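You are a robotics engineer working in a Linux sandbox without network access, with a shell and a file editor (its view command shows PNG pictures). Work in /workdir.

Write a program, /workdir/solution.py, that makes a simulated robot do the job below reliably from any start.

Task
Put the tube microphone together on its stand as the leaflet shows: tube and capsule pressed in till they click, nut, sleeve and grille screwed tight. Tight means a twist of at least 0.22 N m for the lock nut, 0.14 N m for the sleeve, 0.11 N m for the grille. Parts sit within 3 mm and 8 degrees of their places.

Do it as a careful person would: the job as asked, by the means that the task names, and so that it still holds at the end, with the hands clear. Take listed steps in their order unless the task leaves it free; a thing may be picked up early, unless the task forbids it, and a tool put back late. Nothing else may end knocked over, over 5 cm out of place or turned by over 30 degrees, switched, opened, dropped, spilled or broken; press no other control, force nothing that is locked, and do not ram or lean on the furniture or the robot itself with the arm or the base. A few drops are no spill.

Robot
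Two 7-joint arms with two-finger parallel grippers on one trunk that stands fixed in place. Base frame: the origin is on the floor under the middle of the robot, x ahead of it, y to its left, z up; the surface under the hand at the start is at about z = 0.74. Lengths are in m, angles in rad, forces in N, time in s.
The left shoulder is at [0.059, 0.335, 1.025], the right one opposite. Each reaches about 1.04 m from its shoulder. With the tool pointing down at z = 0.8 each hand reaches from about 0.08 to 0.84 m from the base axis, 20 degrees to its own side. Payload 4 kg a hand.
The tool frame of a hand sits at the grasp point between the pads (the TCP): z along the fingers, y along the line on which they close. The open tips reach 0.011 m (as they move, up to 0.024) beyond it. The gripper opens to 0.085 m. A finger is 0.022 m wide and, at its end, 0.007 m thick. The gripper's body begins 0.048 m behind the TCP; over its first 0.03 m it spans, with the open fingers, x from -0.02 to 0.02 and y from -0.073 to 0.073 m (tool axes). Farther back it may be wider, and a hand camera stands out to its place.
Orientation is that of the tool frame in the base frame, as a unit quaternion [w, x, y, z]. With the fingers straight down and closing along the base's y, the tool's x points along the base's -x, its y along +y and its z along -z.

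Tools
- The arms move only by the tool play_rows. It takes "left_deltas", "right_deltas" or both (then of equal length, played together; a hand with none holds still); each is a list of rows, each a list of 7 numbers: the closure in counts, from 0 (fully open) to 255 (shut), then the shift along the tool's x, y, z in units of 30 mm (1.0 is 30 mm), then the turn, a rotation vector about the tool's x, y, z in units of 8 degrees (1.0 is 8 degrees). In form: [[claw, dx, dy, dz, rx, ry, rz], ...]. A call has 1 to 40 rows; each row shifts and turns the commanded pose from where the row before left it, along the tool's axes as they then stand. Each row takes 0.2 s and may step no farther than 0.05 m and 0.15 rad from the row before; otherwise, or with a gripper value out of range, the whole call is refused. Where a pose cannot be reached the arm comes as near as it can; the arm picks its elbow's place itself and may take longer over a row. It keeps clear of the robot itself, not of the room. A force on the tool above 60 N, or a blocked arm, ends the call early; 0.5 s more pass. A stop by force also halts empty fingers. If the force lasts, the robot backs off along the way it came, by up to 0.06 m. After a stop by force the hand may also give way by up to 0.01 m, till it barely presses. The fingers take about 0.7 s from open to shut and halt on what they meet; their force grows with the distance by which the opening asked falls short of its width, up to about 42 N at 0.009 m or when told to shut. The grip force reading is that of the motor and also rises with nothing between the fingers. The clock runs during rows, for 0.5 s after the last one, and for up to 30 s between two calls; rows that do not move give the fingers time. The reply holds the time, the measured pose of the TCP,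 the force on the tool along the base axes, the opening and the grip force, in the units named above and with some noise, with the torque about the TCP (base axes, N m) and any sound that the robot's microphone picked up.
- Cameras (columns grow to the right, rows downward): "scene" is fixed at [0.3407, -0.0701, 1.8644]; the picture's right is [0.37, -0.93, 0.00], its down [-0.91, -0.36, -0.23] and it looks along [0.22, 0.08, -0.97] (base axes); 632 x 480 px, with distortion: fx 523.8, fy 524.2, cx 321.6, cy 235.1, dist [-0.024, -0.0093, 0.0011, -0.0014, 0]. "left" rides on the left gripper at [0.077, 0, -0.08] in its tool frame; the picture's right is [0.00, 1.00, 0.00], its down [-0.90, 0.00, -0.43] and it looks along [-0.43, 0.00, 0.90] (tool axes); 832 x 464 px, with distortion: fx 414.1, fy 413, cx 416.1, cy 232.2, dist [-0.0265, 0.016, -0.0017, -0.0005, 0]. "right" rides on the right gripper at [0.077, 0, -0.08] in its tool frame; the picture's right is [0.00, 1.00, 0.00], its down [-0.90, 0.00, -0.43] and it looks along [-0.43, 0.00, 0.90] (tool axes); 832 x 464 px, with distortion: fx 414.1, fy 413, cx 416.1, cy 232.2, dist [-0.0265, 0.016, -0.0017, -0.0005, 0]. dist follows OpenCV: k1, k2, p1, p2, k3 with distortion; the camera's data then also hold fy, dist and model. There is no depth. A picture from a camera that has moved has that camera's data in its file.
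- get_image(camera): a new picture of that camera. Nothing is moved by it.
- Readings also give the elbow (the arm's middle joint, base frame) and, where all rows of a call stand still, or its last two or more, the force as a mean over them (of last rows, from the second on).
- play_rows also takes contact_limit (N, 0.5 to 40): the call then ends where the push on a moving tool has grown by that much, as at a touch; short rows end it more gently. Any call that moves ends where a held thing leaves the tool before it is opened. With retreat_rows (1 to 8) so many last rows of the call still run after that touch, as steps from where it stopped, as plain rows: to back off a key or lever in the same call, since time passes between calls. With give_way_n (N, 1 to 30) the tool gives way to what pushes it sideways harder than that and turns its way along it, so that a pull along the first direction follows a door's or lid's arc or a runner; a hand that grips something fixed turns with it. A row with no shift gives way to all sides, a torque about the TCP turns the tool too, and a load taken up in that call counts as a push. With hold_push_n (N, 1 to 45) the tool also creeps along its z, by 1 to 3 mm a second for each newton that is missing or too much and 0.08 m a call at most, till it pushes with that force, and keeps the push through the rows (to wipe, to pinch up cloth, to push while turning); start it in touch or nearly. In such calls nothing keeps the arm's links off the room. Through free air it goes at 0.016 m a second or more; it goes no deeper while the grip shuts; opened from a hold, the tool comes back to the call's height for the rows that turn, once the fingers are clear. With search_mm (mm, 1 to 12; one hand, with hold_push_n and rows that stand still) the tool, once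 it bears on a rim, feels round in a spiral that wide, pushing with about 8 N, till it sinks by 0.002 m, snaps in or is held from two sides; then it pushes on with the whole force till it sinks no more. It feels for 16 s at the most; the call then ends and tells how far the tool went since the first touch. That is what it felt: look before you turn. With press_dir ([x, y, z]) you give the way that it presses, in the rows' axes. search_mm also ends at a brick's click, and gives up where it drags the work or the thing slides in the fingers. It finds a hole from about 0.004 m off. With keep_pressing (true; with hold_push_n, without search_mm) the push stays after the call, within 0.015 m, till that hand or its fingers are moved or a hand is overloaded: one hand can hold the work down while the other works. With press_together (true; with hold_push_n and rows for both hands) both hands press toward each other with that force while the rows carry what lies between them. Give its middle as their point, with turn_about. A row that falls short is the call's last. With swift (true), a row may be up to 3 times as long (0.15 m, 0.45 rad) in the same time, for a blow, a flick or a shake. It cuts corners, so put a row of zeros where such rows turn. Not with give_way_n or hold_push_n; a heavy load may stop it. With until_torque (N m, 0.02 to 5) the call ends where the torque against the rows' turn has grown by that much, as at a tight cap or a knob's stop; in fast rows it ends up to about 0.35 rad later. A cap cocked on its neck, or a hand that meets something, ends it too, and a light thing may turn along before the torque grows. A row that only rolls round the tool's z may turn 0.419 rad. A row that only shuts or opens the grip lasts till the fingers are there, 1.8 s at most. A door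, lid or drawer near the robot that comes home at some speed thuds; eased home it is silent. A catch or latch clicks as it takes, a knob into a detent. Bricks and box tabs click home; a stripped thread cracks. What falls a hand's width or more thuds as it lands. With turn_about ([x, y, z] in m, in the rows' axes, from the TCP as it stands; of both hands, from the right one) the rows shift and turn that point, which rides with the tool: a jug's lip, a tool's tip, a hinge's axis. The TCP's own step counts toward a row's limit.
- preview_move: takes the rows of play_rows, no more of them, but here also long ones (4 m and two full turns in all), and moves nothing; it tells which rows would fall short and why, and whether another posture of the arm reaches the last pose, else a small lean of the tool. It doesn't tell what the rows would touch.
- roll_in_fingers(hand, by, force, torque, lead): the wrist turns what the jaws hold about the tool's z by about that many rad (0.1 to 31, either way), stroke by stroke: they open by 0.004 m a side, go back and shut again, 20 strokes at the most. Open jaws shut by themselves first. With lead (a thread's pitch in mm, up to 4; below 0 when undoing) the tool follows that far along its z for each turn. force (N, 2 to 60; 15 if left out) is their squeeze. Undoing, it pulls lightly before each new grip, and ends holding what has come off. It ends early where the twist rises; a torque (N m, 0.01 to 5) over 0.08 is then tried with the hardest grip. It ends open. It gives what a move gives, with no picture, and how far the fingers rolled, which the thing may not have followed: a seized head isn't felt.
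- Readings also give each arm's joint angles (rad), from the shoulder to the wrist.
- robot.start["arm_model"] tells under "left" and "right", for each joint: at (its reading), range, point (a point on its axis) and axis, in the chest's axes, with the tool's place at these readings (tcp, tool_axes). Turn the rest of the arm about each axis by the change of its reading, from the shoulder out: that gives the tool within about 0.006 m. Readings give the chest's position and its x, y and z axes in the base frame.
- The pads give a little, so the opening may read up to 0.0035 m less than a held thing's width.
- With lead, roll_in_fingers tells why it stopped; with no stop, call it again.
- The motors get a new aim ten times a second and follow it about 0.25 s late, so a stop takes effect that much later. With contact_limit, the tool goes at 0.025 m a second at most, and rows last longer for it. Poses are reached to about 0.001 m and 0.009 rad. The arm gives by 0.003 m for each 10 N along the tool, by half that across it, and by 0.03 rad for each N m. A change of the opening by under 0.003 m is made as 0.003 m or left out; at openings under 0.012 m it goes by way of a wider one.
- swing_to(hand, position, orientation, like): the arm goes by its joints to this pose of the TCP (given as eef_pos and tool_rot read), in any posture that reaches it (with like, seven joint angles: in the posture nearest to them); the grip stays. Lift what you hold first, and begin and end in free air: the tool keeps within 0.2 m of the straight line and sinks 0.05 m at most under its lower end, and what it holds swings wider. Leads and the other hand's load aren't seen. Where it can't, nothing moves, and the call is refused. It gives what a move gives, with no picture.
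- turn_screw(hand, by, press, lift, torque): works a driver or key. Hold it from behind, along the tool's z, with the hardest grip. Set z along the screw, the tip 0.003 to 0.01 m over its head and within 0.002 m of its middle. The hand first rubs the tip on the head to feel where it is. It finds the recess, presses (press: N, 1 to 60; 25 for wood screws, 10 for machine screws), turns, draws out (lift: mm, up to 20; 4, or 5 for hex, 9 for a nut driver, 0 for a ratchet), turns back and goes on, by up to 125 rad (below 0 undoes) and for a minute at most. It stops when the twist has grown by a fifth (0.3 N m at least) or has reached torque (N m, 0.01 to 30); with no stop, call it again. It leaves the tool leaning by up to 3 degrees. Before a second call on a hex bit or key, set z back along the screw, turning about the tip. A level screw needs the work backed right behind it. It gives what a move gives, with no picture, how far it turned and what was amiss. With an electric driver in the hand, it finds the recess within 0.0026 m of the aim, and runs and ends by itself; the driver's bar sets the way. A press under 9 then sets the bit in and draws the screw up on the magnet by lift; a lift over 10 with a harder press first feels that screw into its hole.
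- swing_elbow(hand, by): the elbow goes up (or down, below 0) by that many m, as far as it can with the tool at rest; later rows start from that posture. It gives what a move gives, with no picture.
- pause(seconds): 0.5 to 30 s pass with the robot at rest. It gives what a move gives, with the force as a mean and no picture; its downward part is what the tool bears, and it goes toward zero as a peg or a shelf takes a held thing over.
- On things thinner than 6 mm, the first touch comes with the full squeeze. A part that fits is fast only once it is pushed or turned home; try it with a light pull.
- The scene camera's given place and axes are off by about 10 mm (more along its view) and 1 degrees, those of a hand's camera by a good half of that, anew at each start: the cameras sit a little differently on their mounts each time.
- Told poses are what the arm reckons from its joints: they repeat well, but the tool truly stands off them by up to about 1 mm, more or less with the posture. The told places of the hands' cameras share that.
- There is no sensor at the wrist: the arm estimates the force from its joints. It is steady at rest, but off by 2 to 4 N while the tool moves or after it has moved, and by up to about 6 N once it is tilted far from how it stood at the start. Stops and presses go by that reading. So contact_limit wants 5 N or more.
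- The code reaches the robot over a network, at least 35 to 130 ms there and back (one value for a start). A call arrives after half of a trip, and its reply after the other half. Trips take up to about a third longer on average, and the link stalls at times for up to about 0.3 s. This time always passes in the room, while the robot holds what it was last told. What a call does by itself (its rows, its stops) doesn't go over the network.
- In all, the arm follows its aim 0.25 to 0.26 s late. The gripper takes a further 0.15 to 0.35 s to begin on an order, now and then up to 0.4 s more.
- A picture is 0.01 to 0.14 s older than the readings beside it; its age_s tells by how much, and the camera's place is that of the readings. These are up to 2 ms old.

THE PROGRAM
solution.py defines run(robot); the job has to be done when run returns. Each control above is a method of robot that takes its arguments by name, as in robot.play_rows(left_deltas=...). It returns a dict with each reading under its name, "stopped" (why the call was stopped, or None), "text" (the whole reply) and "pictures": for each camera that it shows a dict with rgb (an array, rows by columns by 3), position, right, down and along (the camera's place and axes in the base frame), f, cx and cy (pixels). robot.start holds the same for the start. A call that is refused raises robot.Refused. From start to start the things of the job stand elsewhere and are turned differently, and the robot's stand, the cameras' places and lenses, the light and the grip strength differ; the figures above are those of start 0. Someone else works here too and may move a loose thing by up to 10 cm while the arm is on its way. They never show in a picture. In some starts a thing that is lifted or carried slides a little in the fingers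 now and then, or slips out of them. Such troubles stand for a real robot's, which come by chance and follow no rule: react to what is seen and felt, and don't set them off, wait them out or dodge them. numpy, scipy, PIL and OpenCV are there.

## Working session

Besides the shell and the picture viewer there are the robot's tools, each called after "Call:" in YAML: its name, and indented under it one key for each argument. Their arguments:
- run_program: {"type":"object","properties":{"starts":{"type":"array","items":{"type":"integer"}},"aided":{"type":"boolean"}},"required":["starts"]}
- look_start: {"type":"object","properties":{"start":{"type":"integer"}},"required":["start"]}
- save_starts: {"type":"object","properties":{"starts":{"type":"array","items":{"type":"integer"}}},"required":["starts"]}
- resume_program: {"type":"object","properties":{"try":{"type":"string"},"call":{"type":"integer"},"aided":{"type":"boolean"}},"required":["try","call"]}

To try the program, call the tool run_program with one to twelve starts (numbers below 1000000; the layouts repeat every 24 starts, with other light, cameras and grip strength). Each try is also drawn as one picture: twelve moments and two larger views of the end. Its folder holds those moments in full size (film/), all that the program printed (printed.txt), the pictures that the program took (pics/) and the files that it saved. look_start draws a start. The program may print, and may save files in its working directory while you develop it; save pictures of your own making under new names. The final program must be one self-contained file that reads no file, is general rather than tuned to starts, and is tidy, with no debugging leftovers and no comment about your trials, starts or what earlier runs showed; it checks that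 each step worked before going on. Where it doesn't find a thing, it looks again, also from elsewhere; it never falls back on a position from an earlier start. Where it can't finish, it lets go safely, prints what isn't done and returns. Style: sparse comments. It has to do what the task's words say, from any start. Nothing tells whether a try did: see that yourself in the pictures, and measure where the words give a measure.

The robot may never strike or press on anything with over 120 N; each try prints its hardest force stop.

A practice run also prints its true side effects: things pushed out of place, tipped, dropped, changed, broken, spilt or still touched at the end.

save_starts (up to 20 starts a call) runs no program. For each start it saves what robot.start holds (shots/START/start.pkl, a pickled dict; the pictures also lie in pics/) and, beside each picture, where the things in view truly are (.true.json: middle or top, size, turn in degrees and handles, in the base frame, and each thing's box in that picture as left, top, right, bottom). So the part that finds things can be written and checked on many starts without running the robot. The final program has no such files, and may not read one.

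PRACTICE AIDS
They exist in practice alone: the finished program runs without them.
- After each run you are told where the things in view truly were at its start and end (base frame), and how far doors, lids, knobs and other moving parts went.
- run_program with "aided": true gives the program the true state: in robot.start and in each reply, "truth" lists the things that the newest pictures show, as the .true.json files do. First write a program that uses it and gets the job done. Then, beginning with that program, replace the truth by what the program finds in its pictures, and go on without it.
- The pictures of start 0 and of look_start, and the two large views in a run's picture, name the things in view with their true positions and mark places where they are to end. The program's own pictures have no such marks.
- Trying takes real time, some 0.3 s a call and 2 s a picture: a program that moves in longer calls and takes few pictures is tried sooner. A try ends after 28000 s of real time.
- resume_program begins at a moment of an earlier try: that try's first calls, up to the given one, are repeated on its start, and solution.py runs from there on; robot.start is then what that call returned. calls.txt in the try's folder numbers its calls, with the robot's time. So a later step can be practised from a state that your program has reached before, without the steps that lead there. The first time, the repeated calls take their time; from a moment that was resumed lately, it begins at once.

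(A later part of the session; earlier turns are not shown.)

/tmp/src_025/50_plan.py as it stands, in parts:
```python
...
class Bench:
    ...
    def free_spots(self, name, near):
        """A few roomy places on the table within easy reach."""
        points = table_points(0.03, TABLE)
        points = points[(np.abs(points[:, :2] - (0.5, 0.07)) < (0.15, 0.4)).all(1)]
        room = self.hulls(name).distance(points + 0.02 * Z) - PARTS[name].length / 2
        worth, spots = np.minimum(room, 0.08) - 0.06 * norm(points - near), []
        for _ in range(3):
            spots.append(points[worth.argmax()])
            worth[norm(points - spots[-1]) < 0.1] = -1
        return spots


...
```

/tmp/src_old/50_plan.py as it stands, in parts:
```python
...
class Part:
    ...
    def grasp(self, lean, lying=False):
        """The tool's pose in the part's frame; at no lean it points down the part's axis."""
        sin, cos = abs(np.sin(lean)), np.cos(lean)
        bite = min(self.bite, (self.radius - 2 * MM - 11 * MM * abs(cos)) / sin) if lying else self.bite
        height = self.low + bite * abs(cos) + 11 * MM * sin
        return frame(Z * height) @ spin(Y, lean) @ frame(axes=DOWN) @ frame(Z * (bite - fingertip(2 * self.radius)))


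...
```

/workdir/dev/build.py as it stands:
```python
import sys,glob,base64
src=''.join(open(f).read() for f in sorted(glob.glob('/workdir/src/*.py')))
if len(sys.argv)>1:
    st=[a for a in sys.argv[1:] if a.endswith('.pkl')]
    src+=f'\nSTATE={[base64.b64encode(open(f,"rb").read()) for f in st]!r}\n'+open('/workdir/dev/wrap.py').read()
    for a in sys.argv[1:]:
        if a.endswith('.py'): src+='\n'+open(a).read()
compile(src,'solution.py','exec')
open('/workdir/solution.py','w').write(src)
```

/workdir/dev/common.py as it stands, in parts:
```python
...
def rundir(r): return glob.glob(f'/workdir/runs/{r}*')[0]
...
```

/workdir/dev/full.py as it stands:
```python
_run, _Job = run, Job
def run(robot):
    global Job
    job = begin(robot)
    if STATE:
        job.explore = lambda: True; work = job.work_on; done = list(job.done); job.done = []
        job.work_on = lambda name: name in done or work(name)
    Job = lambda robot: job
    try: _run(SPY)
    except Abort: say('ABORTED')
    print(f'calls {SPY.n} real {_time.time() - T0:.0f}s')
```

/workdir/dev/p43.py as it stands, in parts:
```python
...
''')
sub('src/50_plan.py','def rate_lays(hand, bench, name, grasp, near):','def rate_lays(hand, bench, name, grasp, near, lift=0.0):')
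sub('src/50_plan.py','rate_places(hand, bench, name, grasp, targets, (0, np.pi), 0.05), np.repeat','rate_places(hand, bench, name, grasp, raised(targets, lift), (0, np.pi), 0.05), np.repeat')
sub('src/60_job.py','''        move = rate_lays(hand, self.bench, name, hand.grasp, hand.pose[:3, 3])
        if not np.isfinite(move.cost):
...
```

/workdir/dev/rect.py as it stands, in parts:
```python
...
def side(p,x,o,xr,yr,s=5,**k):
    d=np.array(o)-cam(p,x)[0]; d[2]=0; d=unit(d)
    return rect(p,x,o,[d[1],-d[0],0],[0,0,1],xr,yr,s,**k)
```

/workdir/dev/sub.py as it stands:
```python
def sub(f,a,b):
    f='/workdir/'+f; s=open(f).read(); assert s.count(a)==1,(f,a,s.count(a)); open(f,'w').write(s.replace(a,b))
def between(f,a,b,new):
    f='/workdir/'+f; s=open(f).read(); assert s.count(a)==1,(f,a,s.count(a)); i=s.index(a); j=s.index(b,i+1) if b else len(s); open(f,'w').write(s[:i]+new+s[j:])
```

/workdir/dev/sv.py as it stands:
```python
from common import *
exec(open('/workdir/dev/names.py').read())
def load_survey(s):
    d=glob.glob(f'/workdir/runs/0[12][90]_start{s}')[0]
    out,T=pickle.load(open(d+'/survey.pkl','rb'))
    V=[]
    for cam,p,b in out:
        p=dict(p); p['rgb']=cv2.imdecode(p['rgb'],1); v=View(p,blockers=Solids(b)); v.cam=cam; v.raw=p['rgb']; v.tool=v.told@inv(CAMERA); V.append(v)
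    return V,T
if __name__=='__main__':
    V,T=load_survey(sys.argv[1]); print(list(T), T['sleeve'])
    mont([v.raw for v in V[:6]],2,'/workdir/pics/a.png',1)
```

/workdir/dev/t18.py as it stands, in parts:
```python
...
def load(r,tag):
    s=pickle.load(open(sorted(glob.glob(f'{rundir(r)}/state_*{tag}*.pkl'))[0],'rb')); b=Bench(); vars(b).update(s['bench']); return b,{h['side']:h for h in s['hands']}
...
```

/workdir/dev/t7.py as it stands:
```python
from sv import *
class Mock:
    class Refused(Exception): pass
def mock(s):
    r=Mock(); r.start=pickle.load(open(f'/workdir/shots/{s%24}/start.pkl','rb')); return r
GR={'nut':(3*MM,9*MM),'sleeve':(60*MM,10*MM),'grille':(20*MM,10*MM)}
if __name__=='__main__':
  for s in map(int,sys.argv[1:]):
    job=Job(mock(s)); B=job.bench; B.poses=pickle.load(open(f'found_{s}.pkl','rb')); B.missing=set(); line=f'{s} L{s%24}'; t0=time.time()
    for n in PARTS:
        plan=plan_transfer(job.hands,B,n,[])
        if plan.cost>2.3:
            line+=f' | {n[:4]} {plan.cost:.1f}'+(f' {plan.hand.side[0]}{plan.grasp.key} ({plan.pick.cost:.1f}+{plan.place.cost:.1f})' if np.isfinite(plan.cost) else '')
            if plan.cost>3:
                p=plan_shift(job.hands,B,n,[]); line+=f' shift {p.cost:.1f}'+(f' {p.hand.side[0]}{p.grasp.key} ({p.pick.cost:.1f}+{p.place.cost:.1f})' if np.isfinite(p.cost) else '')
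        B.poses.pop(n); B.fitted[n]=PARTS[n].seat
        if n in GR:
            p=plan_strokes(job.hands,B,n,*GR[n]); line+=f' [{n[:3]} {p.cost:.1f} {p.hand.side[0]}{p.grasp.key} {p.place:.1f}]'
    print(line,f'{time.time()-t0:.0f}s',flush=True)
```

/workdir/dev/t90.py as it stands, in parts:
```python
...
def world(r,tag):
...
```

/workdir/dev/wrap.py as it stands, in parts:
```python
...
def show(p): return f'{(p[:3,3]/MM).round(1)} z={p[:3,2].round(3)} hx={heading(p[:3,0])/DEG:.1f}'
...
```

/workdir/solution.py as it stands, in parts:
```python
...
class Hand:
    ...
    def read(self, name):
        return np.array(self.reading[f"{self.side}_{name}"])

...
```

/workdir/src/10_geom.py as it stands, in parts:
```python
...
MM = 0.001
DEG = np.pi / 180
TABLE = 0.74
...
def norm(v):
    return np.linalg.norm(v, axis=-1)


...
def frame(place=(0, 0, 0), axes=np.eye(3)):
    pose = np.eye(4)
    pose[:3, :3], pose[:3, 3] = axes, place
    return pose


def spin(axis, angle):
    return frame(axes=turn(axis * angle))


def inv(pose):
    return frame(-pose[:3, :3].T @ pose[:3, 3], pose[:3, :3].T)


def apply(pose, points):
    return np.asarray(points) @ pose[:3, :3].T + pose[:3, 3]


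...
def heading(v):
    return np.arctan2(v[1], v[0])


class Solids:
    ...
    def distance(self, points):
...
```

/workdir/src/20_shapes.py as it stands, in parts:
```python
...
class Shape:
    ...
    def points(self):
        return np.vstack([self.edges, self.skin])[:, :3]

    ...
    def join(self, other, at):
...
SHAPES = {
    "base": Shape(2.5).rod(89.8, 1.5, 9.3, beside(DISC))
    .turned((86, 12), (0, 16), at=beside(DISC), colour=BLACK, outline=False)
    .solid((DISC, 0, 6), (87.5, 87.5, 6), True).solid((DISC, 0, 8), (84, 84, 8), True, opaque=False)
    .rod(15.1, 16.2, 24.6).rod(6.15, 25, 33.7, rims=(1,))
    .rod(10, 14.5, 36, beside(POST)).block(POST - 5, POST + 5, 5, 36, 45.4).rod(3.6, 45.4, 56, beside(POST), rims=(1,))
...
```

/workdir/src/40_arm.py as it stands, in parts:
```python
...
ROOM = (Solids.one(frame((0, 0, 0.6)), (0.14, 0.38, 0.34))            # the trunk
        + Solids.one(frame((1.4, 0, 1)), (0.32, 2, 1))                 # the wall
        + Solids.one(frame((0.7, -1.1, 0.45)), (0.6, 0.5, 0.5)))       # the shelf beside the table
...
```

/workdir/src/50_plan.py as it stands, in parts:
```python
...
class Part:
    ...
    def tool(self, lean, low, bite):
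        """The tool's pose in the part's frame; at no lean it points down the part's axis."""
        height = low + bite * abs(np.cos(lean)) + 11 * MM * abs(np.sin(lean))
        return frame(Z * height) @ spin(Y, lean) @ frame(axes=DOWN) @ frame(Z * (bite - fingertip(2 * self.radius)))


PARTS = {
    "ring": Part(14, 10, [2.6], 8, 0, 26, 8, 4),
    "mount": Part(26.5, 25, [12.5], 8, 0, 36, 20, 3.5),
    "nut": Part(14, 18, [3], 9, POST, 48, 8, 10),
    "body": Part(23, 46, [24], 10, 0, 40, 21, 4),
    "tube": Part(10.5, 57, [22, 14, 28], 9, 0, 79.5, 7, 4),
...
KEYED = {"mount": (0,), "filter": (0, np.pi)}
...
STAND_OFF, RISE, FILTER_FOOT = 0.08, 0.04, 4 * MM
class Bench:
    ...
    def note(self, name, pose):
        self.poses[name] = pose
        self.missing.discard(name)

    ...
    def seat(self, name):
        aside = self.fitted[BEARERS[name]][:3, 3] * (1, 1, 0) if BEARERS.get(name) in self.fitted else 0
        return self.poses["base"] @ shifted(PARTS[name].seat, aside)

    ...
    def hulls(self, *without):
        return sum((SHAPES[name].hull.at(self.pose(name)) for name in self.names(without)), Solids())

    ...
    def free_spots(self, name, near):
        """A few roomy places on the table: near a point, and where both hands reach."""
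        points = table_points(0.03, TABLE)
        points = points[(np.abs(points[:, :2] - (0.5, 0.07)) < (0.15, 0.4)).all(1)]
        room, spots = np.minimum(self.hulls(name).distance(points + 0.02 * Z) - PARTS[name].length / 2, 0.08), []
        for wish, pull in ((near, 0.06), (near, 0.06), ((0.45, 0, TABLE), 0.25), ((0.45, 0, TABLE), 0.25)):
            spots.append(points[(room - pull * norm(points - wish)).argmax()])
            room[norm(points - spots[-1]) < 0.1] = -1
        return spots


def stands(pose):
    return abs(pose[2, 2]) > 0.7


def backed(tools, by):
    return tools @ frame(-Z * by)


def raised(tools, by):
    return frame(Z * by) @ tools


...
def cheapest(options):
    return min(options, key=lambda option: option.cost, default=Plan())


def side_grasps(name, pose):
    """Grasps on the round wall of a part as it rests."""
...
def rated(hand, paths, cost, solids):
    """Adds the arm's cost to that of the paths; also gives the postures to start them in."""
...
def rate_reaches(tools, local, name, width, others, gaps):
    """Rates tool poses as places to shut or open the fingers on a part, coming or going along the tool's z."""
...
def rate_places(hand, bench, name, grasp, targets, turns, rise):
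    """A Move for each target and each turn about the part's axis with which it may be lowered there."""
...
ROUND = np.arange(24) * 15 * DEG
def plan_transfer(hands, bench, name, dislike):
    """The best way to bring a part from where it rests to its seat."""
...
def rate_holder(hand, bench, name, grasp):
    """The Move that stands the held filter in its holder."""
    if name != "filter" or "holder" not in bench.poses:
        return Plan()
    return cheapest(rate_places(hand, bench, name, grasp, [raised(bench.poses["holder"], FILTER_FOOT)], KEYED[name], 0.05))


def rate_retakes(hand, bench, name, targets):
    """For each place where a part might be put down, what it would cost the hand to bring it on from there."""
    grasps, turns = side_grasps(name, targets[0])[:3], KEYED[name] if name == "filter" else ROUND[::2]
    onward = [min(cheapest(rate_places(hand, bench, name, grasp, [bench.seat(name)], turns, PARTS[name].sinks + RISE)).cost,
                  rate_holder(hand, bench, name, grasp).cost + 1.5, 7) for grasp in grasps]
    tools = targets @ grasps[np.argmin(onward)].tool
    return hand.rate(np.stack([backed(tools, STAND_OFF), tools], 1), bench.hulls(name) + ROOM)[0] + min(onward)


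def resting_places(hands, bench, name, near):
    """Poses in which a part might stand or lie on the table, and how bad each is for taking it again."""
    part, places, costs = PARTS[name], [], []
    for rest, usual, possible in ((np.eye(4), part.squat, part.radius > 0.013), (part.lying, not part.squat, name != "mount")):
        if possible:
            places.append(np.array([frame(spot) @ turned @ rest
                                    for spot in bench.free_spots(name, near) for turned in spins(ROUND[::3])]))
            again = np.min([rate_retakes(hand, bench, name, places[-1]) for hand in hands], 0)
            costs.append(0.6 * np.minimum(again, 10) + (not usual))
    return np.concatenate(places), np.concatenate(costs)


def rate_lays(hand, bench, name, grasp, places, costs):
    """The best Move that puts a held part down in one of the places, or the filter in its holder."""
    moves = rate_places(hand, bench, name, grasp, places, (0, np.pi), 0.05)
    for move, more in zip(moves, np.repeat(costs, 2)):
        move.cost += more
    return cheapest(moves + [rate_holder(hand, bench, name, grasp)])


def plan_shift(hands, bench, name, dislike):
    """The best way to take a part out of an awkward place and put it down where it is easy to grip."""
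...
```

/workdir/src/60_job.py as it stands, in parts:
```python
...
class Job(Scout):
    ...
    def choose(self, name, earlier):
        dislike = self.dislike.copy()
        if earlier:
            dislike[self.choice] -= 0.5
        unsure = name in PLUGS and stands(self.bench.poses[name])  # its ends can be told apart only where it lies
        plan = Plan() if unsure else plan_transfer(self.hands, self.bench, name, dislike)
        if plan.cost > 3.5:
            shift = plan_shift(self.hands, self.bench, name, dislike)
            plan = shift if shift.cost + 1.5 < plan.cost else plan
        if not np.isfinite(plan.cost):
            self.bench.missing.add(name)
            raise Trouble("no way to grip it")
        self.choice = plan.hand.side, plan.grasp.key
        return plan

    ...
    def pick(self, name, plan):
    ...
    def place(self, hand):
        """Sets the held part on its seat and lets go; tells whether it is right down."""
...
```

```bash
cd /workdir; python3 - <<'E'
import sys; sys.path.insert(0,'/workdir/dev')
from sub import *
f='src/50_plan.py'
sub(f,'''        room, spots = np.minimum(self.hulls(name).distance(points + 0.02 * Z) - PARTS[name].length / 2, 0.08), []
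        for wish, pull in ((near, 0.06), (near, 0.06), ((0.45, 0, TABLE), 0.25), ((0.45, 0, TABLE), 0.25)):
            spots.append(points[(room - pull * norm(points - wish)).argmax()])
            room[norm(points - spots[-1]) < 0.1] = -1
''','''        room = self.hulls(name).distance(points + 0.02 * Z) - PARTS[name].length / 2
        worth, spots = np.minimum(room, 0.08) - 0.2 * (room < 0.03), []
        for wish, pull in ((near, 0.06), (near, 0.06), ((0.45, 0, TABLE), 0.25), ((0.45, 0, TABLE), 0.25)):
            spots.append(points[(worth - pull * norm(points - wish)).argmax()])
            worth[norm(points - spots[-1]) < 0.1] = -1
''')
E
cd dev; cat > t100.py <<'E'
from t7 import *
R=pickle.load(open('sv_truth.pkl','rb')); LF=pickle.load(open('leaflets.pkl','rb'))
name=sys.argv[1]; rng=np.random.default_rng(int(sys.argv[2]))
for s in map(int,sys.argv[3:]):
    mounts,poses=R[s]; job=Job(mock(s)); B=job.bench; t0=time.time()
    for n,p in poses.items(): B.note(n,p)
    B.note('leaflet',LF[s])
    for n in PARTS:
        del B.poses[n]
        if n==name: break
        B.fitted[n]=PARTS[n].seat
    for trial in range(2):
        while True:
            c=B.poses['base'][:3,3]+np.r_[rng.normal(0,0.16,2),0]; c[2]=TABLE
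            p=frame(c)@spin(Z,rng.uniform(0,6.28))@PARTS[name].lying
            if name=='filter': p=raised(p,-2*MM)
            pts=apply(p,SHAPES[name].points)
            if B.hulls(name).distance(pts).min()>0.005 and 0.33<c[0]<0.78 and abs(c[1])<0.45: break
        B.note(name,p); line=f'{s} L{s%24} {c[:2].round(2)}'; t0=time.time()
        for k in range(5):
            try: plan=job.choose(name,None)
            except Trouble: line+=' ***NONE***'; break
            line+=f' | {plan.hand.side[0]}{plan.grasp.key} {plan.cost:.1f}'
            if plan.place: line+=' direct'; break
            places,costs=resting_places(job.hands,B,name,apply(B.poses[name],PARTS[name].middle))
            m=rate_lays(plan.hand,B,name,plan.grasp,places,costs)
            B.poses[name]=m.tool@inv(plan.grasp.tool); line+=f' -> {apply(B.poses[name],PARTS[name].middle)[:2].round(2)}'+(' up' if stands(B.poses[name]) else '')
        else: line+=' ***LOOP***'
        print(line,f'{time.time()-t0:.0f}s',flush=True); B.poses.pop(name)
E
(timeout 550 python3 t100.py filter 1 $(seq 100 111) > /tmp/f1.txt 2>&1 &) ; timeout 550 python3 t100.py filter 2 $(seq 112 123) > /tmp/f2.txt 2>&1; sleep 5; cat /tmp/f1.txt /tmp/f2.txt
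```

```text
100 L4 [0.33 0.18] | l(90, 0) 2.8 direct 1s
100 L4 [0.5  0.25] | l(90, 0) 1.6 direct 0s
101 L5 [0.64 0.24] | l(90, 0) 4.4 -> [0.6 0.4] | l(90, 0) 2.0 -> [0.6 0.4] | l(90, 0) 2.0 -> [0.6 0.4] | l(90, 0) 2.0 -> [0.6 0.4] | l(90, 0) 2.0 -> [0.6 0.4] ***LOOP*** 8s
101 L5 [ 0.57 -0.03] | r(90, 0) 2.0 -> [ 0.86 -0.14] up | r(75, 0) 6.5 direct 11s
102 L6 [0.44 0.09] | r(90, 0) 1.8 direct 1s
102 L6 [0.74 0.2 ] | l(90, 0) 3.5 direct 0s
103 L7 [0.39 0.07] | l(90, 0) 1.6 direct 1s
103 L7 [0.44 0.23] | l(90, 0) 1.7 direct 1s
104 L8 [0.61 0.37] | l(90, 0) 2.0 -> [ 0.79 -0.15] up | l(75, 0) 2.6 direct 9s
104 L8 [0.73 0.29] | l(90, 0) 2.3 -> [ 0.79 -0.15] up | l(75, 0) 2.6 direct 9s
105 L9 [0.41 0.09] | r(90, 0) 3.6 -> [ 0.82 -0.19] up | r(60, 0) 2.0 direct 7s
105 L9 [0.62 0.31] | l(90, 0) 2.3 -> [0.6  0.34] | l(90, 0) 2.1 -> [0.6  0.34] | l(90, 0) 2.1 -> [0.6  0.34] | l(90, 0) 2.1 -> [0.6  0.34] | l(90, 0) 2.1 -> [0.6  0.34] ***LOOP*** 9s
106 L10 [0.46 0.33] | l(90, 0) 1.8 -> [ 0.66 -0.19] up | l(75, 0) 1.4 direct 5s
106 L10 [0.45 0.23] | l(90, 0) 1.9 -> [ 0.66 -0.19] up | l(75, 0) 1.4 direct 6s
107 L11 [ 0.43 -0.03] | r(90, 0) 2.6 -> [ 0.67 -0.18] up | l(75, 0) 1.2 direct 4s
107 L11 [ 0.51 -0.08] | r(90, 0) 2.6 -> [ 0.67 -0.18] up | l(75, 0) 1.2 direct 5s
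108 L12 [ 0.5  -0.01] | r(90, 0) 2.0 direct 1s
108 L12 [0.43 0.14] | r(90, 0) 1.8 direct 1s
109 L13 [0.47 0.39] | l(90, 0) 1.7 -> [0.42 0.01] | r(90, 0) 2.3 direct 3s
109 L13 [0.48 0.02] | r(90, 0) 3.0 direct 1s
110 L14 [0.36 0.2 ] | r(90, 0) 1.4 direct 1s
110 L14 [0.41 0.09] | r(90, 0) 1.7 direct 1s
111 L15 [ 0.53 -0.  ] | r(90, 0) 1.7 -> [ 0.78 -0.1 ] up | r(75, 0) 0.8 direct 2s
111 L15 [0.49 0.34] | l(90, 0) 2.0 -> [ 0.78 -0.1 ] up | r(75, 0) 0.8 direct 2s
112 L16 [0.39 0.2 ] | l(90, 0) 3.0 direct 1s
112 L16 [ 0.43 -0.08] | l(90, 0) 3.0 direct 1s
113 L17 [0.61 0.18] | l(90, 0) 2.5 -> [ 0.73 -0.12] up | l(75, 0) 1.4 direct 6s
113 L17 [0.59 0.19] | l(90, 0) 2.5 -> [ 0.73 -0.12] up | l(75, 0) 1.4 direct 6s
114 L18 [ 0.37 -0.03] | l(90, 0) 2.2 -> [ 0.64 -0.17] up | l(75, 0) 0.7 direct 2s
114 L18 [0.65 0.11] | l(90, 0) 1.9 -> [ 0.64 -0.17] up | l(75, 0) 0.7 direct 2s
115 L19 [0.35 0.32] | l(90, 0) 3.0 direct 1s
115 L19 [0.42 0.16] | l(90, 0) 1.7 direct 1s
116 L20 [0.52 0.37] | l(90, 0) 2.0 -> [ 0.82 -0.12] up | r(75, 0) 0.9 direct 3s
116 L20 [ 0.34 -0.04] | r(90, 0) 2.1 -> [ 0.82 -0.12] up | r(75, 0) 0.9 direct 4s
117 L21 [ 0.46 -0.01] | r(90, 0) 2.3 -> [ 0.76 -0.16] up | l(75, 0) 1.9 direct 8s
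117 L21 [0.34 0.34] | l(90, 0) 2.9 -> [ 0.76 -0.16] up | l(75, 0) 1.9 direct 7s
118 L22 [ 0.71 -0.06] | r(90, 0) 2.5 direct 0s
118 L22 [0.61 0.37] | l(90, 0) 1.7 direct 0s
119 L23 [0.34 0.25] | r(90, 0) 1.6 -> [0.42 0.16] | l(90, 0) 1.6 -> [0.39 0.16] | r(90, 0) 1.6 -> [0.39 0.16] | r(90, 0) 1.6 -> [0.39 0.16] | r(90, 0) 1.6 -> [0.39 0.16] ***LOOP*** 13s
119 L23 [0.5  0.37] | l(90, 0) 1.6 -> [0.39 0.16] | r(90, 0) 1.6 -> [0.39 0.16] | r(90, 0) 1.6 -> [0.39 0.16] | r(90, 0) 1.6 -> [0.39 0.16] | r(90, 0) 1.6 -> [0.39 0.16] ***LOOP*** 12s
120 L0 [ 0.47 -0.06] | l(90, 0) 2.0 -> [ 0.76 -0.17] up | l(75, 0) 0.9 direct 3s
120 L0 [0.54 0.31] | l(90, 0) 2.0 -> [ 0.76 -0.17] up | l(75, 0) 0.9 direct 3s
121 L1 [0.57 0.3 ] | l(90, 0) 2.2 -> [ 0.75 -0.2 ] up | r(-60, 0) 4.5 direct 10s
121 L1 [0.39 0.16] | r(90, 0) 1.9 -> [ 0.75 -0.2 ] up | r(-60, 0) 4.5 direct 11s
122 L2 [0.7  0.35] | l(90, 0) 1.8 -> [0.36 0.01] | r(90, 0) 1.4 direct 2s
122 L2 [0.38 0.24] | r(90, 0) 1.5 direct 0s
123 L3 [ 0.77 -0.16] ***NONE*** 1s
123 L3 [0.49 0.4 ] | l(90, 0) 2.3 direct 0s
```

```bash
cd /workdir/dev; cat > t101.py <<'E'
from t7 import *
R=pickle.load(open('sv_truth.pkl','rb')); LF=pickle.load(open('leaflets.pkl','rb'))
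name='filter'
for s in map(int,sys.argv[1:]):
    mounts,poses=R[s]; job=Job(mock(s)); B=job.bench
    for n,p in poses.items(): B.note(n,p)
    B.note('leaflet',LF[s])
    home=B.poses['filter']
    for n in PARTS:
        del B.poses[n]
        if n==name: break
        B.fitted[n]=PARTS[n].seat
    print(s,'base',show(B.poses['base']),'holder',show(B.poses['holder']))
    for h in job.hands:
        out=[]
        for g in side_grasps(name,PARTS[name].lying):
            a=cheapest(rate_places(h,B,name,g,[B.seat(name)],KEYED[name],0.062)).cost; b=rate_holder(h,B,name,g).cost
            if np.isfinite(min(a,b)): out.append(f'{g.key}{g.cost:.1f}:{a:.1f}/{b:.1f}')
        print('  ',h.side,' '.join(out))
    B.poses['filter']=home; p=plan_transfer(job.hands,B,name,job.dislike); print('   from holder',p.hand.side,p.grasp.key,round(p.cost,1),round(p.pick.cost,1),round(p.place.cost,1), 'turn',round(heading((inv(home)@p.pick.tool)[:3,2])/DEG))
E
python3 t101.py 101 105 119 121 111
```

```text
101 base [722.95 148.13 740.  ] z=[0. 0. 1.] hx=-175.0 holder [ 860.99 -138.22  740.  ] z=[0. 0. 1.] hx=-1.0
   left (90, 0)0.2:inf/1.8 (75, 0)0.8:inf/0.7 (90, 0)1.0:inf/1.8 (60, 0)1.0:inf/1.1 (75, 1)1.2:inf/0.8 (60, 1)1.4:inf/1.1 (-60, 0)3.0:inf/0.9 (-60, 1)3.4:inf/1.4
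   right (90, 0)0.2:inf/1.5 (75, 0)0.8:inf/0.6 (90, 0)1.0:inf/1.5 (60, 0)1.0:inf/0.5 (75, 1)1.2:inf/0.6 (60, 1)1.4:inf/0.5 (-60, 0)3.0:inf/0.5 (-45, 0)3.2:inf/0.4 (-60, 1)3.4:inf/0.9 (-45, 1)3.6:inf/0.4
   from holder right (75, 0) 6.5 2.3 3.4 turn 73
105 base [517.02  69.68 740.  ] z=[0. 0. 1.] hx=-3.0 holder [ 822.9  -186.66  740.  ] z=[0. 0. 1.] hx=-3.0
   left (90, 0)0.2:inf/1.8 (75, 0)0.8:inf/0.7 (90, 0)1.0:inf/1.9 (60, 0)1.0:inf/1.1 (75, 1)1.2:inf/0.8 (60, 1)1.4:inf/1.1 (-60, 0)3.0:inf/0.9 (-45, 0)3.2:1.5/inf (-60, 1)3.4:inf/1.4 (-45, 1)3.6:1.5/inf
   right (90, 0)0.2:inf/1.5 (75, 0)0.8:inf/0.6 (90, 0)1.0:inf/1.5 (60, 0)1.0:1.2/0.6 (75, 1)1.2:inf/0.6 (60, 1)1.4:1.5/0.6 (-60, 0)3.0:1.0/0.5 (-45, 0)3.2:0.5/0.4 (-60, 1)3.4:1.4/0.9 (-45, 1)3.6:0.5/0.4
   from holder right (60, 0) 2.0 0.5 1.2 turn 5
119 base [659.03 105.09 740.  ] z=[0. 0. 1.] hx=4.0 holder [ 639.48 -152.47  740.  ] z=[0. 0. 1.] hx=7.0
   left (90, 0)0.2:inf/1.5 (75, 0)0.8:1.9/0.6 (90, 0)1.0:inf/1.5 (60, 0)1.0:1.0/0.6 (75, 1)1.2:2.0/0.6 (60, 1)1.4:1.0/0.6 (-75, 0)2.8:1.8/inf (-60, 0)3.0:0.9/0.4 (-75, 1)3.2:1.9/inf (-45, 0)3.2:0.5/0.4 (-60, 1)3.4:0.9/0.8 (-45, 1)3.6:0.5/0.4
   right (90, 0)0.2:inf/2.3 (75, 0)0.8:1.3/inf (90, 0)1.0:inf/2.3 (60, 0)1.0:0.6/1.5 (75, 1)1.2:1.5/inf (60, 1)1.4:0.6/1.5 (-75, 0)2.8:1.2/inf (-60, 0)3.0:0.4/1.5 (-75, 1)3.2:1.3/inf (-45, 0)3.2:0.4/0.6 (-60, 1)3.4:0.5/1.9 (-45, 1)3.6:0.4/0.7
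   from holder left (75, 0) 1.2 0.5 0.6 turn -75
121 base [707.84 135.97 740.  ] z=[0. 0. 1.] hx=171.0 holder [ 752.83 -196.88  740.  ] z=[0. 0. 1.] hx=-4.0
   left (90, 0)0.2:inf/1.6 (75, 0)0.8:inf/0.7 (90, 0)1.0:inf/1.6 (60, 0)1.0:inf/0.7 (75, 1)1.2:inf/0.7 (60, 1)1.4:inf/0.7 (-60, 0)3.0:inf/0.6 (-45, 0)3.2:inf/0.8 (-60, 1)3.4:inf/1.0 (-45, 1)3.6:inf/0.8
   right (90, 0)0.2:inf/1.5 (75, 0)0.8:inf/0.6 (90, 0)1.0:inf/1.5 (60, 0)1.0:inf/0.5 (75, 1)1.2:inf/0.6 (60, 1)1.4:inf/0.5 (-60, 0)3.0:inf/0.5 (-45, 0)3.2:inf/0.4 (-60, 1)3.4:inf/0.9 (-45, 1)3.6:inf/0.4
   from holder right (-60, 0) 4.5 1.2 1.1 turn 88
111 base [626.1  244.58 740.  ] z=[0. 0. 1.] hx=-7.0 holder [775.14 -95.95 740.  ] z=[0. 0. 1.] hx=-9.0
   left (90, 0)0.2:inf/1.6 (75, 0)0.8:inf/0.7 (90, 0)1.0:inf/1.6 (60, 0)1.0:inf/0.7 (75, 1)1.2:inf/0.7 (60, 1)1.4:inf/0.7 (-60, 0)3.0:inf/0.6 (-45, 0)3.2:inf/0.5 (-60, 1)3.4:inf/1.0 (-45, 1)3.6:inf/0.5
   right (90, 0)0.2:inf/1.4 (75, 0)0.8:inf/0.5 (90, 0)1.0:inf/1.4 (60, 0)1.0:inf/0.5 (75, 1)1.2:inf/0.5 (60, 1)1.4:inf/0.5 (-60, 0)3.0:inf/0.5 (-45, 0)3.2:0.3/0.3 (-60, 1)3.4:inf/0.9 (-45, 1)3.6:0.3/0.4
   from holder right (75, 0) 0.8 0.3 0.5 turn 82
```

```bash
cd /workdir; python3 - <<'E'
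import sys; sys.path.insert(0,'/workdir/dev')
from sub import *
f='src/50_plan.py'
between(f,'def rate_retakes(','def resting_places(','''def rate_retakes(hand, bench, name, places):
    """For each place where a part might be put down, what it would cost the hand to bring it on from there."""
    others, costs = bench.hulls(name) + ROOM, np.full(len(places), 10.0)
    for grasp in side_grasps(name, places[0])[:5]:
        tools = places @ grasp.tool
        cost = rate_reaches(tools, np.broadcast_to(grasp.tool, tools.shape), name, grasp.width, others, (14,))[0] + grasp.cost
        if cost.min() + 0.5 < costs.min():
            seatings = rate_places(hand, bench, name, grasp, [bench.seat(name)], KEYED.get(name, ROUND[::2]), RISE)
            cost += min(cheapest(seatings).cost, rate_holder(hand, bench, name, grasp).cost + 1.5, 5)
            costs = np.minimum(costs, rated(hand, np.stack([backed(tools, STAND_OFF), tools], 1), cost, others)[0])
    return costs


''')
sub(f,'''            again = np.min([rate_retakes(hand, bench, name, places[-1]) for hand in hands], 0)
            costs.append(0.6 * np.minimum(again, 10) + (not usual))
''','''            costs.append(np.min([rate_retakes(hand, bench, name, places[-1]) for hand in hands], 0) + (not usual))
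''')
sub('src/60_job.py','shift if shift.cost + 1.5 < plan.cost','shift if shift.cost + 0.5 < plan.cost')
E
cd dev; (timeout 550 python3 t100.py filter 1 $(seq 100 111) > /tmp/f1.txt 2>&1 &) ; timeout 550 python3 t100.py filter 2 $(seq 112 123) > /tmp/f2.txt 2>&1; sleep 5; cat /tmp/f1.txt /tmp/f2.txt
```

```text
100 L4 [0.33 0.18] | l(90, 0) 2.8 direct 1s
100 L4 [0.5  0.25] | l(90, 0) 1.6 direct 0s
101 L5 [0.64 0.24] | l(90, 0) 4.5 -> [ 0.86 -0.14] up | r(75, 0) 6.5 direct 10s
101 L5 [ 0.57 -0.03] | r(90, 0) 2.0 -> [ 0.86 -0.14] up | r(75, 0) 6.5 direct 11s
102 L6 [0.44 0.09] | r(90, 0) 1.8 direct 1s
102 L6 [0.74 0.2 ] | l(90, 0) 3.5 direct 0s
103 L7 [0.39 0.07] | l(90, 0) 1.6 direct 1s
103 L7 [0.44 0.23] | l(90, 0) 1.7 direct 1s
104 L8 [0.61 0.37] | l(90, 0) 2.0 -> [ 0.79 -0.15] up | l(75, 0) 2.6 direct 9s
104 L8 [0.73 0.29] | l(90, 0) 2.3 -> [ 0.79 -0.15] up | l(75, 0) 2.6 direct 9s
105 L9 [0.41 0.09] | r(90, 0) 3.6 -> [ 0.82 -0.19] up | r(60, 0) 2.0 direct 8s
105 L9 [0.62 0.31] | l(90, 0) 2.4 -> [ 0.82 -0.19] up | r(60, 0) 2.0 direct 8s
106 L10 [0.46 0.33] | l(90, 0) 1.8 -> [ 0.66 -0.19] up | l(75, 0) 1.4 direct 6s
106 L10 [0.45 0.23] | l(90, 0) 1.9 -> [ 0.66 -0.19] up | l(75, 0) 1.4 direct 7s
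107 L11 [ 0.43 -0.03] | r(90, 0) 2.6 -> [ 0.67 -0.18] up | l(75, 0) 1.2 direct 5s
107 L11 [ 0.51 -0.08] | r(90, 0) 2.6 -> [ 0.67 -0.18] up | l(75, 0) 1.2 direct 5s
108 L12 [ 0.5  -0.01] | r(90, 0) 2.0 direct 1s
108 L12 [0.43 0.14] | r(90, 0) 1.8 direct 1s
109 L13 [0.47 0.39] | l(90, 0) 2.1 -> [ 0.77 -0.25] up | r(75, 0) 1.2 direct 4s
109 L13 [0.48 0.02] | r(90, 0) 3.0 direct 1s
110 L14 [0.36 0.2 ] | r(90, 0) 1.4 direct 1s
110 L14 [0.41 0.09] | r(90, 0) 1.7 direct 1s
111 L15 [ 0.53 -0.  ] | r(90, 0) 1.7 -> [ 0.78 -0.1 ] up | r(75, 0) 0.8 direct 3s
112 L16 [0.39 0.2 ] | l(90, 0) 3.0 direct 1s
112 L16 [ 0.43 -0.08] | l(90, 0) 3.0 direct 1s
113 L17 [0.61 0.18] | l(90, 0) 2.5 -> [ 0.73 -0.12] up | l(75, 0) 1.4 direct 6s
113 L17 [0.59 0.19] | l(90, 0) 2.5 -> [ 0.73 -0.12] up | l(75, 0) 1.4 direct 6s
114 L18 [ 0.37 -0.03] | l(90, 0) 2.2 -> [ 0.64 -0.17] up | l(75, 0) 0.7 direct 2s
114 L18 [0.65 0.11] | l(90, 0) 1.9 -> [ 0.64 -0.17] up | l(75, 0) 0.7 direct 2s
115 L19 [0.35 0.32] | l(90, 0) 3.0 direct 1s
115 L19 [0.42 0.16] | l(90, 0) 1.7 direct 1s
116 L20 [0.52 0.37] | l(90, 0) 2.0 -> [ 0.82 -0.12] up | r(75, 0) 0.9 direct 3s
116 L20 [ 0.34 -0.04] | r(90, 0) 2.1 -> [ 0.82 -0.12] up | r(75, 0) 0.9 direct 4s
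117 L21 [ 0.46 -0.01] | r(90, 0) 2.3 -> [ 0.76 -0.16] up | l(75, 0) 1.9 direct 8s
117 L21 [0.34 0.34] | l(90, 0) 2.9 -> [ 0.76 -0.16] up | l(75, 0) 1.9 direct 8s
118 L22 [ 0.71 -0.06] | r(90, 0) 2.5 direct 0s
118 L22 [0.61 0.37] | l(90, 0) 1.7 direct 0s
119 L23 [0.34 0.25] | l(90, 0) 2.6 -> [ 0.64 -0.15] up | l(75, 0) 1.2 direct 5s
119 L23 [0.5  0.37] | l(90, 0) 1.8 -> [ 0.64 -0.15] up | l(75, 0) 1.2 direct 5s
120 L0 [ 0.47 -0.06] | l(90, 0) 2.0 -> [ 0.76 -0.17] up | l(75, 0) 0.9 direct 4s
120 L0 [0.54 0.31] | l(90, 0) 2.0 -> [ 0.76 -0.17] up | l(75, 0) 0.9 direct 4s
121 L1 [0.57 0.3 ] | l(90, 0) 2.2 -> [ 0.75 -0.2 ] up | r(-60, 0) 4.5 direct 12s
121 L1 [0.39 0.16] | r(90, 0) 1.9 -> [ 0.75 -0.2 ] up | r(-60, 0) 4.5 direct 12s
122 L2 [0.7  0.35] | l(90, 0) 2.4 -> [ 0.7  -0.11] up | r(75, 0) 1.0 direct 4s
122 L2 [0.38 0.24] | r(90, 0) 1.5 direct 0s
123 L3 [ 0.77 -0.16] ***NONE*** 1s
123 L3 [0.49 0.4 ] | l(90, 0) 2.3 direct 0s
```

```bash
cd /workdir/dev; cat > t102.py <<'E'
from t90 import *
import collections
for f in sorted(glob.glob(rundir('040_start423')+'/state_*filter*'))[1:5]:
    tag=os.path.basename(f)[6:-4]; b,hands=world('040_start423',tag)
    if 'filter' not in b.poses: print(tag,'none'); continue
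    d=collections.Counter(); p=plan_transfer(hands,b,'filter',d); s=plan_shift(hands,b,'filter',d)
    line=f'{tag} {show(b.poses["filter"])} direct {p.cost:.1f} shift {s.cost:.1f}'
    if s.hand:
        m=rate_lays(s.hand,b,'filter',s.grasp,*resting_places(hands,b,'filter',b.poses['filter'][:3,3]))
        line+=f' {s.hand.side} {s.grasp.key} -> {show(m.tool@inv(s.grasp.tool))}'
    print(line)
E
python3 t102.py; (for n in tube nut body; do timeout 180 python3 t100.py $n 3 100 103 106 109 112 115 118 121; done > /tmp/f1.txt 2>&1 &) ; for n in capsule ring sleeve grille; do timeout 130 python3 t100.py $n 4 101 104 107 110 113 116 119 122; done > /tmp/f2.txt 2>&1; sleep 5; grep -c . /tmp/f1.txt /tmp/f2.txt; cat /tmp/f1.txt /tmp/f2.txt | grep -E -- '->|\*\*\*|Error'
```

```text
350_filter none
378_filter [375.05 385.05 746.  ] z=[0.707 0.707 0.   ] hx=-136.9 direct inf shift 2.0 left (90, 0) -> [775.35 -94.85 744.8 ] z=[ 0. -0.  1.] hx=170.9
393_filter [494.95 355.05 746.  ] z=[-0.707  0.707  0.   ] hx=-48.6 direct inf shift 1.9 left (90, 0) -> [775.35 -94.85 744.8 ] z=[ 0. -0.  1.] hx=170.9
408_filter [494.95 355.05 746.  ] z=[-0.707  0.707 -0.   ] hx=-51.5 direct inf shift 1.9 left (90, 0) -> [775.35 -94.85 744.8 ] z=[ 0. -0.  1.] hx=170.9
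/tmp/f1.txt:48
/tmp/f2.txt:64
109 L13 [0.52 0.19] | l('ends', -1) 1.9 -> [0.45 0.01] | l(75, 0) 0.7 direct 4s
109 L13 [0.52 0.19] | l('ends', -1) 3.6 -> [0.45 0.01] | r(60, 0) 1.3 direct 7s
109 L13 [ 0.64 -0.03] | r(90, 0) 3.4 -> [0.48 0.1 ] | r(60, 0) 1.4 direct 8s
115 L19 [0.37 0.41] | l(120, 0) 3.4 -> [0.45 0.46] | l(60, 0) 1.1 direct 8s
121 L1 [0.58 0.14] | l(90, 0) 3.2 -> [0.51 0.13] | r(60, 0) 1.2 direct 8s
106 L10 [ 0.6  -0.02] | l('ends', 1) 3.4 -> [0.45 0.16] | l(45, 0) 1.1 direct 8s
112 L16 [0.7  0.04] | l(120, 0) 3.5 -> [0.63 0.31] | l(45, 0) 1.2 direct 8s
112 L16 [0.6  0.23] | l(90, 0) 3.1 -> [0.63 0.34] | l(45, 0) 1.2 direct 8s
121 L1 [0.73 0.42] | l(120, 0) 3.4 -> [0.63 0.43] | l(45, 0) 1.1 direct 7s
104 L8 [ 0.78 -0.07] | r(135, 0) 2.3 -> [0.45 0.01] | r(75, 0) 1.1 direct 2s
107 L11 [ 0.75 -0.05] | l(120, 0) 2.1 -> [ 0.48 -0.02] | l(75, 0) 1.1 direct 3s
101 L5 [0.62 0.21] | l('ends', -1) 3.5 -> [0.63 0.31] | l(60, 0) 1.2 direct 5s
101 L5 [0.58 0.27] | l(90, 0) 2.8 -> [0.6  0.31] | l(60, 0) 1.0 direct 6s
104 L8 [0.69 0.07] | r(120, 0) 3.3 -> [0.42 0.07] | r(60, 0) 1.1 direct 8s
107 L11 [0.51 0.07] | l('ends', 1) 3.6 -> [0.42 0.16] | l(60, 0) 1.0 direct 6s
107 L11 [ 0.67 -0.04] | r('ends', 1) 3.7 -> [0.42 0.13] | l(60, 0) 1.0 direct 6s
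110 L14 [0.59 0.2 ] | l('ends', -1) 3.4 -> [ 0.45 -0.02] | r(60, 0) 1.1 direct 6s
113 L17 [0.64 0.02] | r(120, 0) 3.8 -> [ 0.45 -0.23] | l(60, 0) 1.8 direct 8s
116 L20 [0.34 0.37] | l(120, 0) 3.2 -> [0.42 0.01] | l(60, 0) 1.1 direct 8s
119 L23 [ 0.53 -0.09] | r('ends', -1) 3.5 -> [0.48 0.16] | l(-30, 0) 1.1 direct 8s
```

```bash
cd /workdir; ls /tmp/a.txt /tmp/b.txt; python3 dev/build.py dev/full.py && python3 -c "import ast;ast.parse(open('solution.py').read())" && wc solution.py
```

```text
/tmp/a.txt
/tmp/b.txt
  2521  16204 132174 solution.py
```

Call:
run_program:
  starts: [423,428,431,446,429,430]

```text
start 423: the program ran to its end; ended at 1024 s after 344 calls; force stops 0; side effects: none; picture: runs/041_start423/film.png
truly, at the start (base frame, m): stand base middle [0.639, 0.243, 0.768], turned -97.0 degrees; rubber ring middle [0.491, 0.268, 0.745], turned 63.0 degrees; shock mount middle [0.458, 0.467, 0.751], turned -35.0 degrees; microphone body middle [0.783, 0.535, 0.763], turned -159.0 degrees; pop filter middle [0.775, -0.096, 0.851], turned -99.0 degrees; lock nut middle [0.696, 0.422, 0.749], turned -112.0 degrees; vacuum tube middle [0.635, 0.055, 0.75], turned 84.0 degrees; sleeve middle [0.441, 0.195, 0.763], turned 24.0 degrees; capsule middle [0.559, -0.014, 0.752], turned 5.0 degrees; grille middle [0.524, 0.085, 0.763], turned -104.0 degrees
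truly, at the end (base frame, m): stand base middle [0.639, 0.243, 0.768], turned -97.0 degrees; shock mount middle [0.642, 0.243, 0.787], turned -97.0 degrees; microphone body middle [0.627, 0.246, 0.803], turned 137.0 degrees; pop filter middle [0.566, 0.252, 0.865], turned -96.0 degrees; lock nut middle [0.691, 0.237, 0.797], turned -26.0 degrees; sleeve middle [0.627, 0.246, 0.861], turned -121.0 degrees; grille middle [0.627, 0.246, 0.925], turned 95.0 degrees
The microphone is assembled.
calls 344 real 1048s

start 428: the program ran to its end; ended at 1087 s after 370 calls; force stops 0; side effects: none; picture: runs/041_start428/film.png
truly, at the start (base frame, m): stand base middle [0.521, 0.208, 0.768], turned -88.0 degrees; rubber ring middle [0.592, 0.388, 0.745], turned -58.0 degrees; shock mount middle [0.752, 0.28, 0.751], turned -26.0 degrees; microphone body middle [0.723, 0.399, 0.763], turned -10.0 degrees; pop filter middle [0.822, -0.123, 0.851], turned -105.0 degrees; lock nut middle [0.427, 0.366, 0.749], turned -20.0 degrees; vacuum tube middle [0.6, 0.043, 0.75], turned 69.0 degrees; sleeve middle [0.688, 0.144, 0.763], turned -80.0 degrees; capsule middle [0.68, -0.03, 0.752], turned 67.0 degrees; grille middle [0.532, 0.048, 0.763], turned 104.0 degrees; parts holder middle [0.754, -0.105, 0.752], turned -105.0 degrees
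truly, at the end (base frame, m): stand base middle [0.521, 0.208, 0.768], turned -88.0 degrees; shock mount middle [0.524, 0.208, 0.787], turned -88.0 degrees; microphone body middle [0.509, 0.208, 0.803], turned -49.0 degrees; pop filter middle [0.447, 0.205, 0.865], turned -88.0 degrees; lock nut middle [0.573, 0.21, 0.797], turned -39.0 degrees; sleeve middle [0.509, 0.208, 0.861], turned 78.0 degrees; grille middle [0.509, 0.208, 0.925], turned -117.0 degrees
The microphone is assembled.
calls 370 real 1112s

start 431: the program ran to its end; ended at 1175 s after 392 calls; force stops 0; side effects: none; picture: runs/041_start431/film.png
truly, at the start (base frame, m): stand base middle [0.672, 0.106, 0.768], turned -86.0 degrees; rubber ring middle [0.451, 0.192, 0.745], turned 119.0 degrees; shock mount middle [0.668, 0.403, 0.751], turned -63.0 degrees; microphone body middle [0.717, 0.267, 0.763], turned -31.0 degrees; pop filter middle [0.639, -0.152, 0.851], turned -83.0 degrees; lock nut middle [0.412, 0.086, 0.749], turned 155.0 degrees; vacuum tube middle [0.597, -0.091, 0.75], turned 40.0 degrees; sleeve middle [0.494, 0.042, 0.763], turned 166.0 degrees; capsule middle [0.415, -0.105, 0.752], turned -117.0 degrees; grille middle [0.738, -0.052, 0.763], turned 153.0 degrees; parts holder middle [0.57, -0.161, 0.752], turned -83.0 degrees
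truly, at the end (base frame, m): stand base middle [0.672, 0.106, 0.768], turned -86.0 degrees; shock mount middle [0.675, 0.106, 0.787], turned -86.0 degrees; microphone body middle [0.66, 0.105, 0.803], turned -75.0 degrees; pop filter middle [0.599, 0.101, 0.865], turned -86.0 degrees; lock nut middle [0.724, 0.11, 0.797], turned 140.0 degrees; sleeve middle [0.66, 0.105, 0.861], turned 75.0 degrees; grille middle [0.66, 0.105, 0.925], turned 92.0 degrees
mount: it is not where it was; trying again
The microphone is assembled.
calls 392 real 1312s

start 446: the program ran to its end; ended at 1092 s after 363 calls; force stops 0; side effects: none; picture: runs/041_start446/film.png
truly, at the start (base frame, m): stand base middle [0.586, 0.088, 0.768], turned 6.0 degrees; rubber ring middle [0.609, 0.369, 0.745], turned -19.0 degrees; shock mount middle [0.729, 0.331, 0.751], turned -167.0 degrees; microphone body middle [0.379, 0.166, 0.763], turned 123.0 degrees; pop filter middle [0.75, -0.18, 0.851], turned -90.0 degrees; lock nut middle [0.728, 0.449, 0.749], turned 35.0 degrees; vacuum tube middle [0.684, -0.09, 0.75], turned 161.0 degrees; sleeve middle [0.754, -0.318, 0.763], turned -77.0 degrees; capsule middle [0.686, -0.129, 0.752], turned -23.0 degrees; grille middle [0.76, -0.028, 0.763], turned -100.0 degrees; parts holder middle [0.68, -0.18, 0.752], turned -90.0 degrees
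truly, at the end (base frame, m): stand base middle [0.587, 0.088, 0.768], turned 6.0 degrees; shock mount middle [0.587, 0.09, 0.787], turned 6.0 degrees; microphone body middle [0.589, 0.074, 0.803], turned 40.0 degrees; pop filter middle [0.595, 0.015, 0.865], turned 5.0 degrees; lock nut middle [0.582, 0.139, 0.797], turned -7.0 degrees; sleeve middle [0.589, 0.074, 0.861], turned -124.0 degrees; grille middle [0.589, 0.074, 0.925], turned -97.0 degrees
The microphone is assembled.
calls 363 real 1156s

start 429: the program ran to its end; ended at 1060 s after 339 calls; force stops 0; side effects: none; picture: runs/041_start429/film.png
truly, at the start (base frame, m): stand base middle [0.489, 0.108, 0.768], turned -98.0 degrees; rubber ring middle [0.646, 0.142, 0.745], turned -135.0 degrees; shock mount middle [0.711, 0.309, 0.751], turned 11.0 degrees; microphone body middle [0.585, 0.405, 0.763], turned 62.0 degrees; pop filter middle [0.757, -0.163, 0.851], turned -101.0 degrees; lock nut middle [0.667, 0.5, 0.749], turned -85.0 degrees; vacuum tube middle [0.517, -0.11, 0.75], turned -18.0 degrees; sleeve middle [0.75, 0.007, 0.763], turned -179.0 degrees; capsule middle [0.515, -0.046, 0.752], turned -15.0 degrees; grille middle [0.767, -0.277, 0.763], turned 51.0 degrees; parts holder middle [0.689, -0.15, 0.752], turned -101.0 degrees
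truly, at the end (base frame, m): stand base middle [0.49, 0.108, 0.768], turned -98.0 degrees; shock mount middle [0.493, 0.107, 0.787], turned -98.0 degrees; microphone body middle [0.478, 0.11, 0.803], turned -50.0 degrees; pop filter middle [0.417, 0.118, 0.865], turned -98.0 degrees; lock nut middle [0.541, 0.101, 0.797], turned -24.0 degrees; sleeve middle [0.478, 0.11, 0.861], turned -143.0 degrees; grille middle [0.478, 0.11, 0.925], turned -88.0 degrees
ring: it is not where it was; trying again
The microphone is assembled.
calls 338 real 1116s

start 430: the program ran to its end; ended at 1159 s after 420 calls; force stops 0; side effects: none; picture: runs/041_start430/film.png
truly, at the start (base frame, m): stand base middle [0.7, 0.07, 0.768], turned -82.0 degrees; rubber ring middle [0.588, 0.216, 0.745], turned 178.0 degrees; shock mount middle [0.539, 0.39, 0.751], turned -120.0 degrees; microphone body middle [0.703, 0.356, 0.763], turned 47.0 degrees; pop filter middle [0.73, -0.177, 0.851], turned -84.0 degrees; lock nut middle [0.68, 0.435, 0.749], turned 179.0 degrees; vacuum tube middle [0.582, -0.129, 0.751], turned 79.0 degrees; sleeve middle [0.488, -0.016, 0.763], turned -14.0 degrees; capsule middle [0.672, -0.266, 0.752], turned -106.0 degrees; grille middle [0.513, 0.173, 0.763], turned -136.0 degrees
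truly, at the end (base frame, m): stand base middle [0.701, 0.07, 0.768], turned -82.0 degrees; shock mount middle [0.703, 0.071, 0.787], turned -82.0 degrees; microphone body middle [0.688, 0.069, 0.803], turned -7.0 degrees; pop filter middle [0.628, 0.06, 0.865], turned -82.0 degrees; lock nut middle [0.752, 0.077, 0.797], turned 91.0 degrees; sleeve middle [0.688, 0.069, 0.861], turned -150.0 degrees; grille middle [0.688, 0.069, 0.925], turned 164.0 degrees
The microphone is assembled.
calls 419 real 1189s
```

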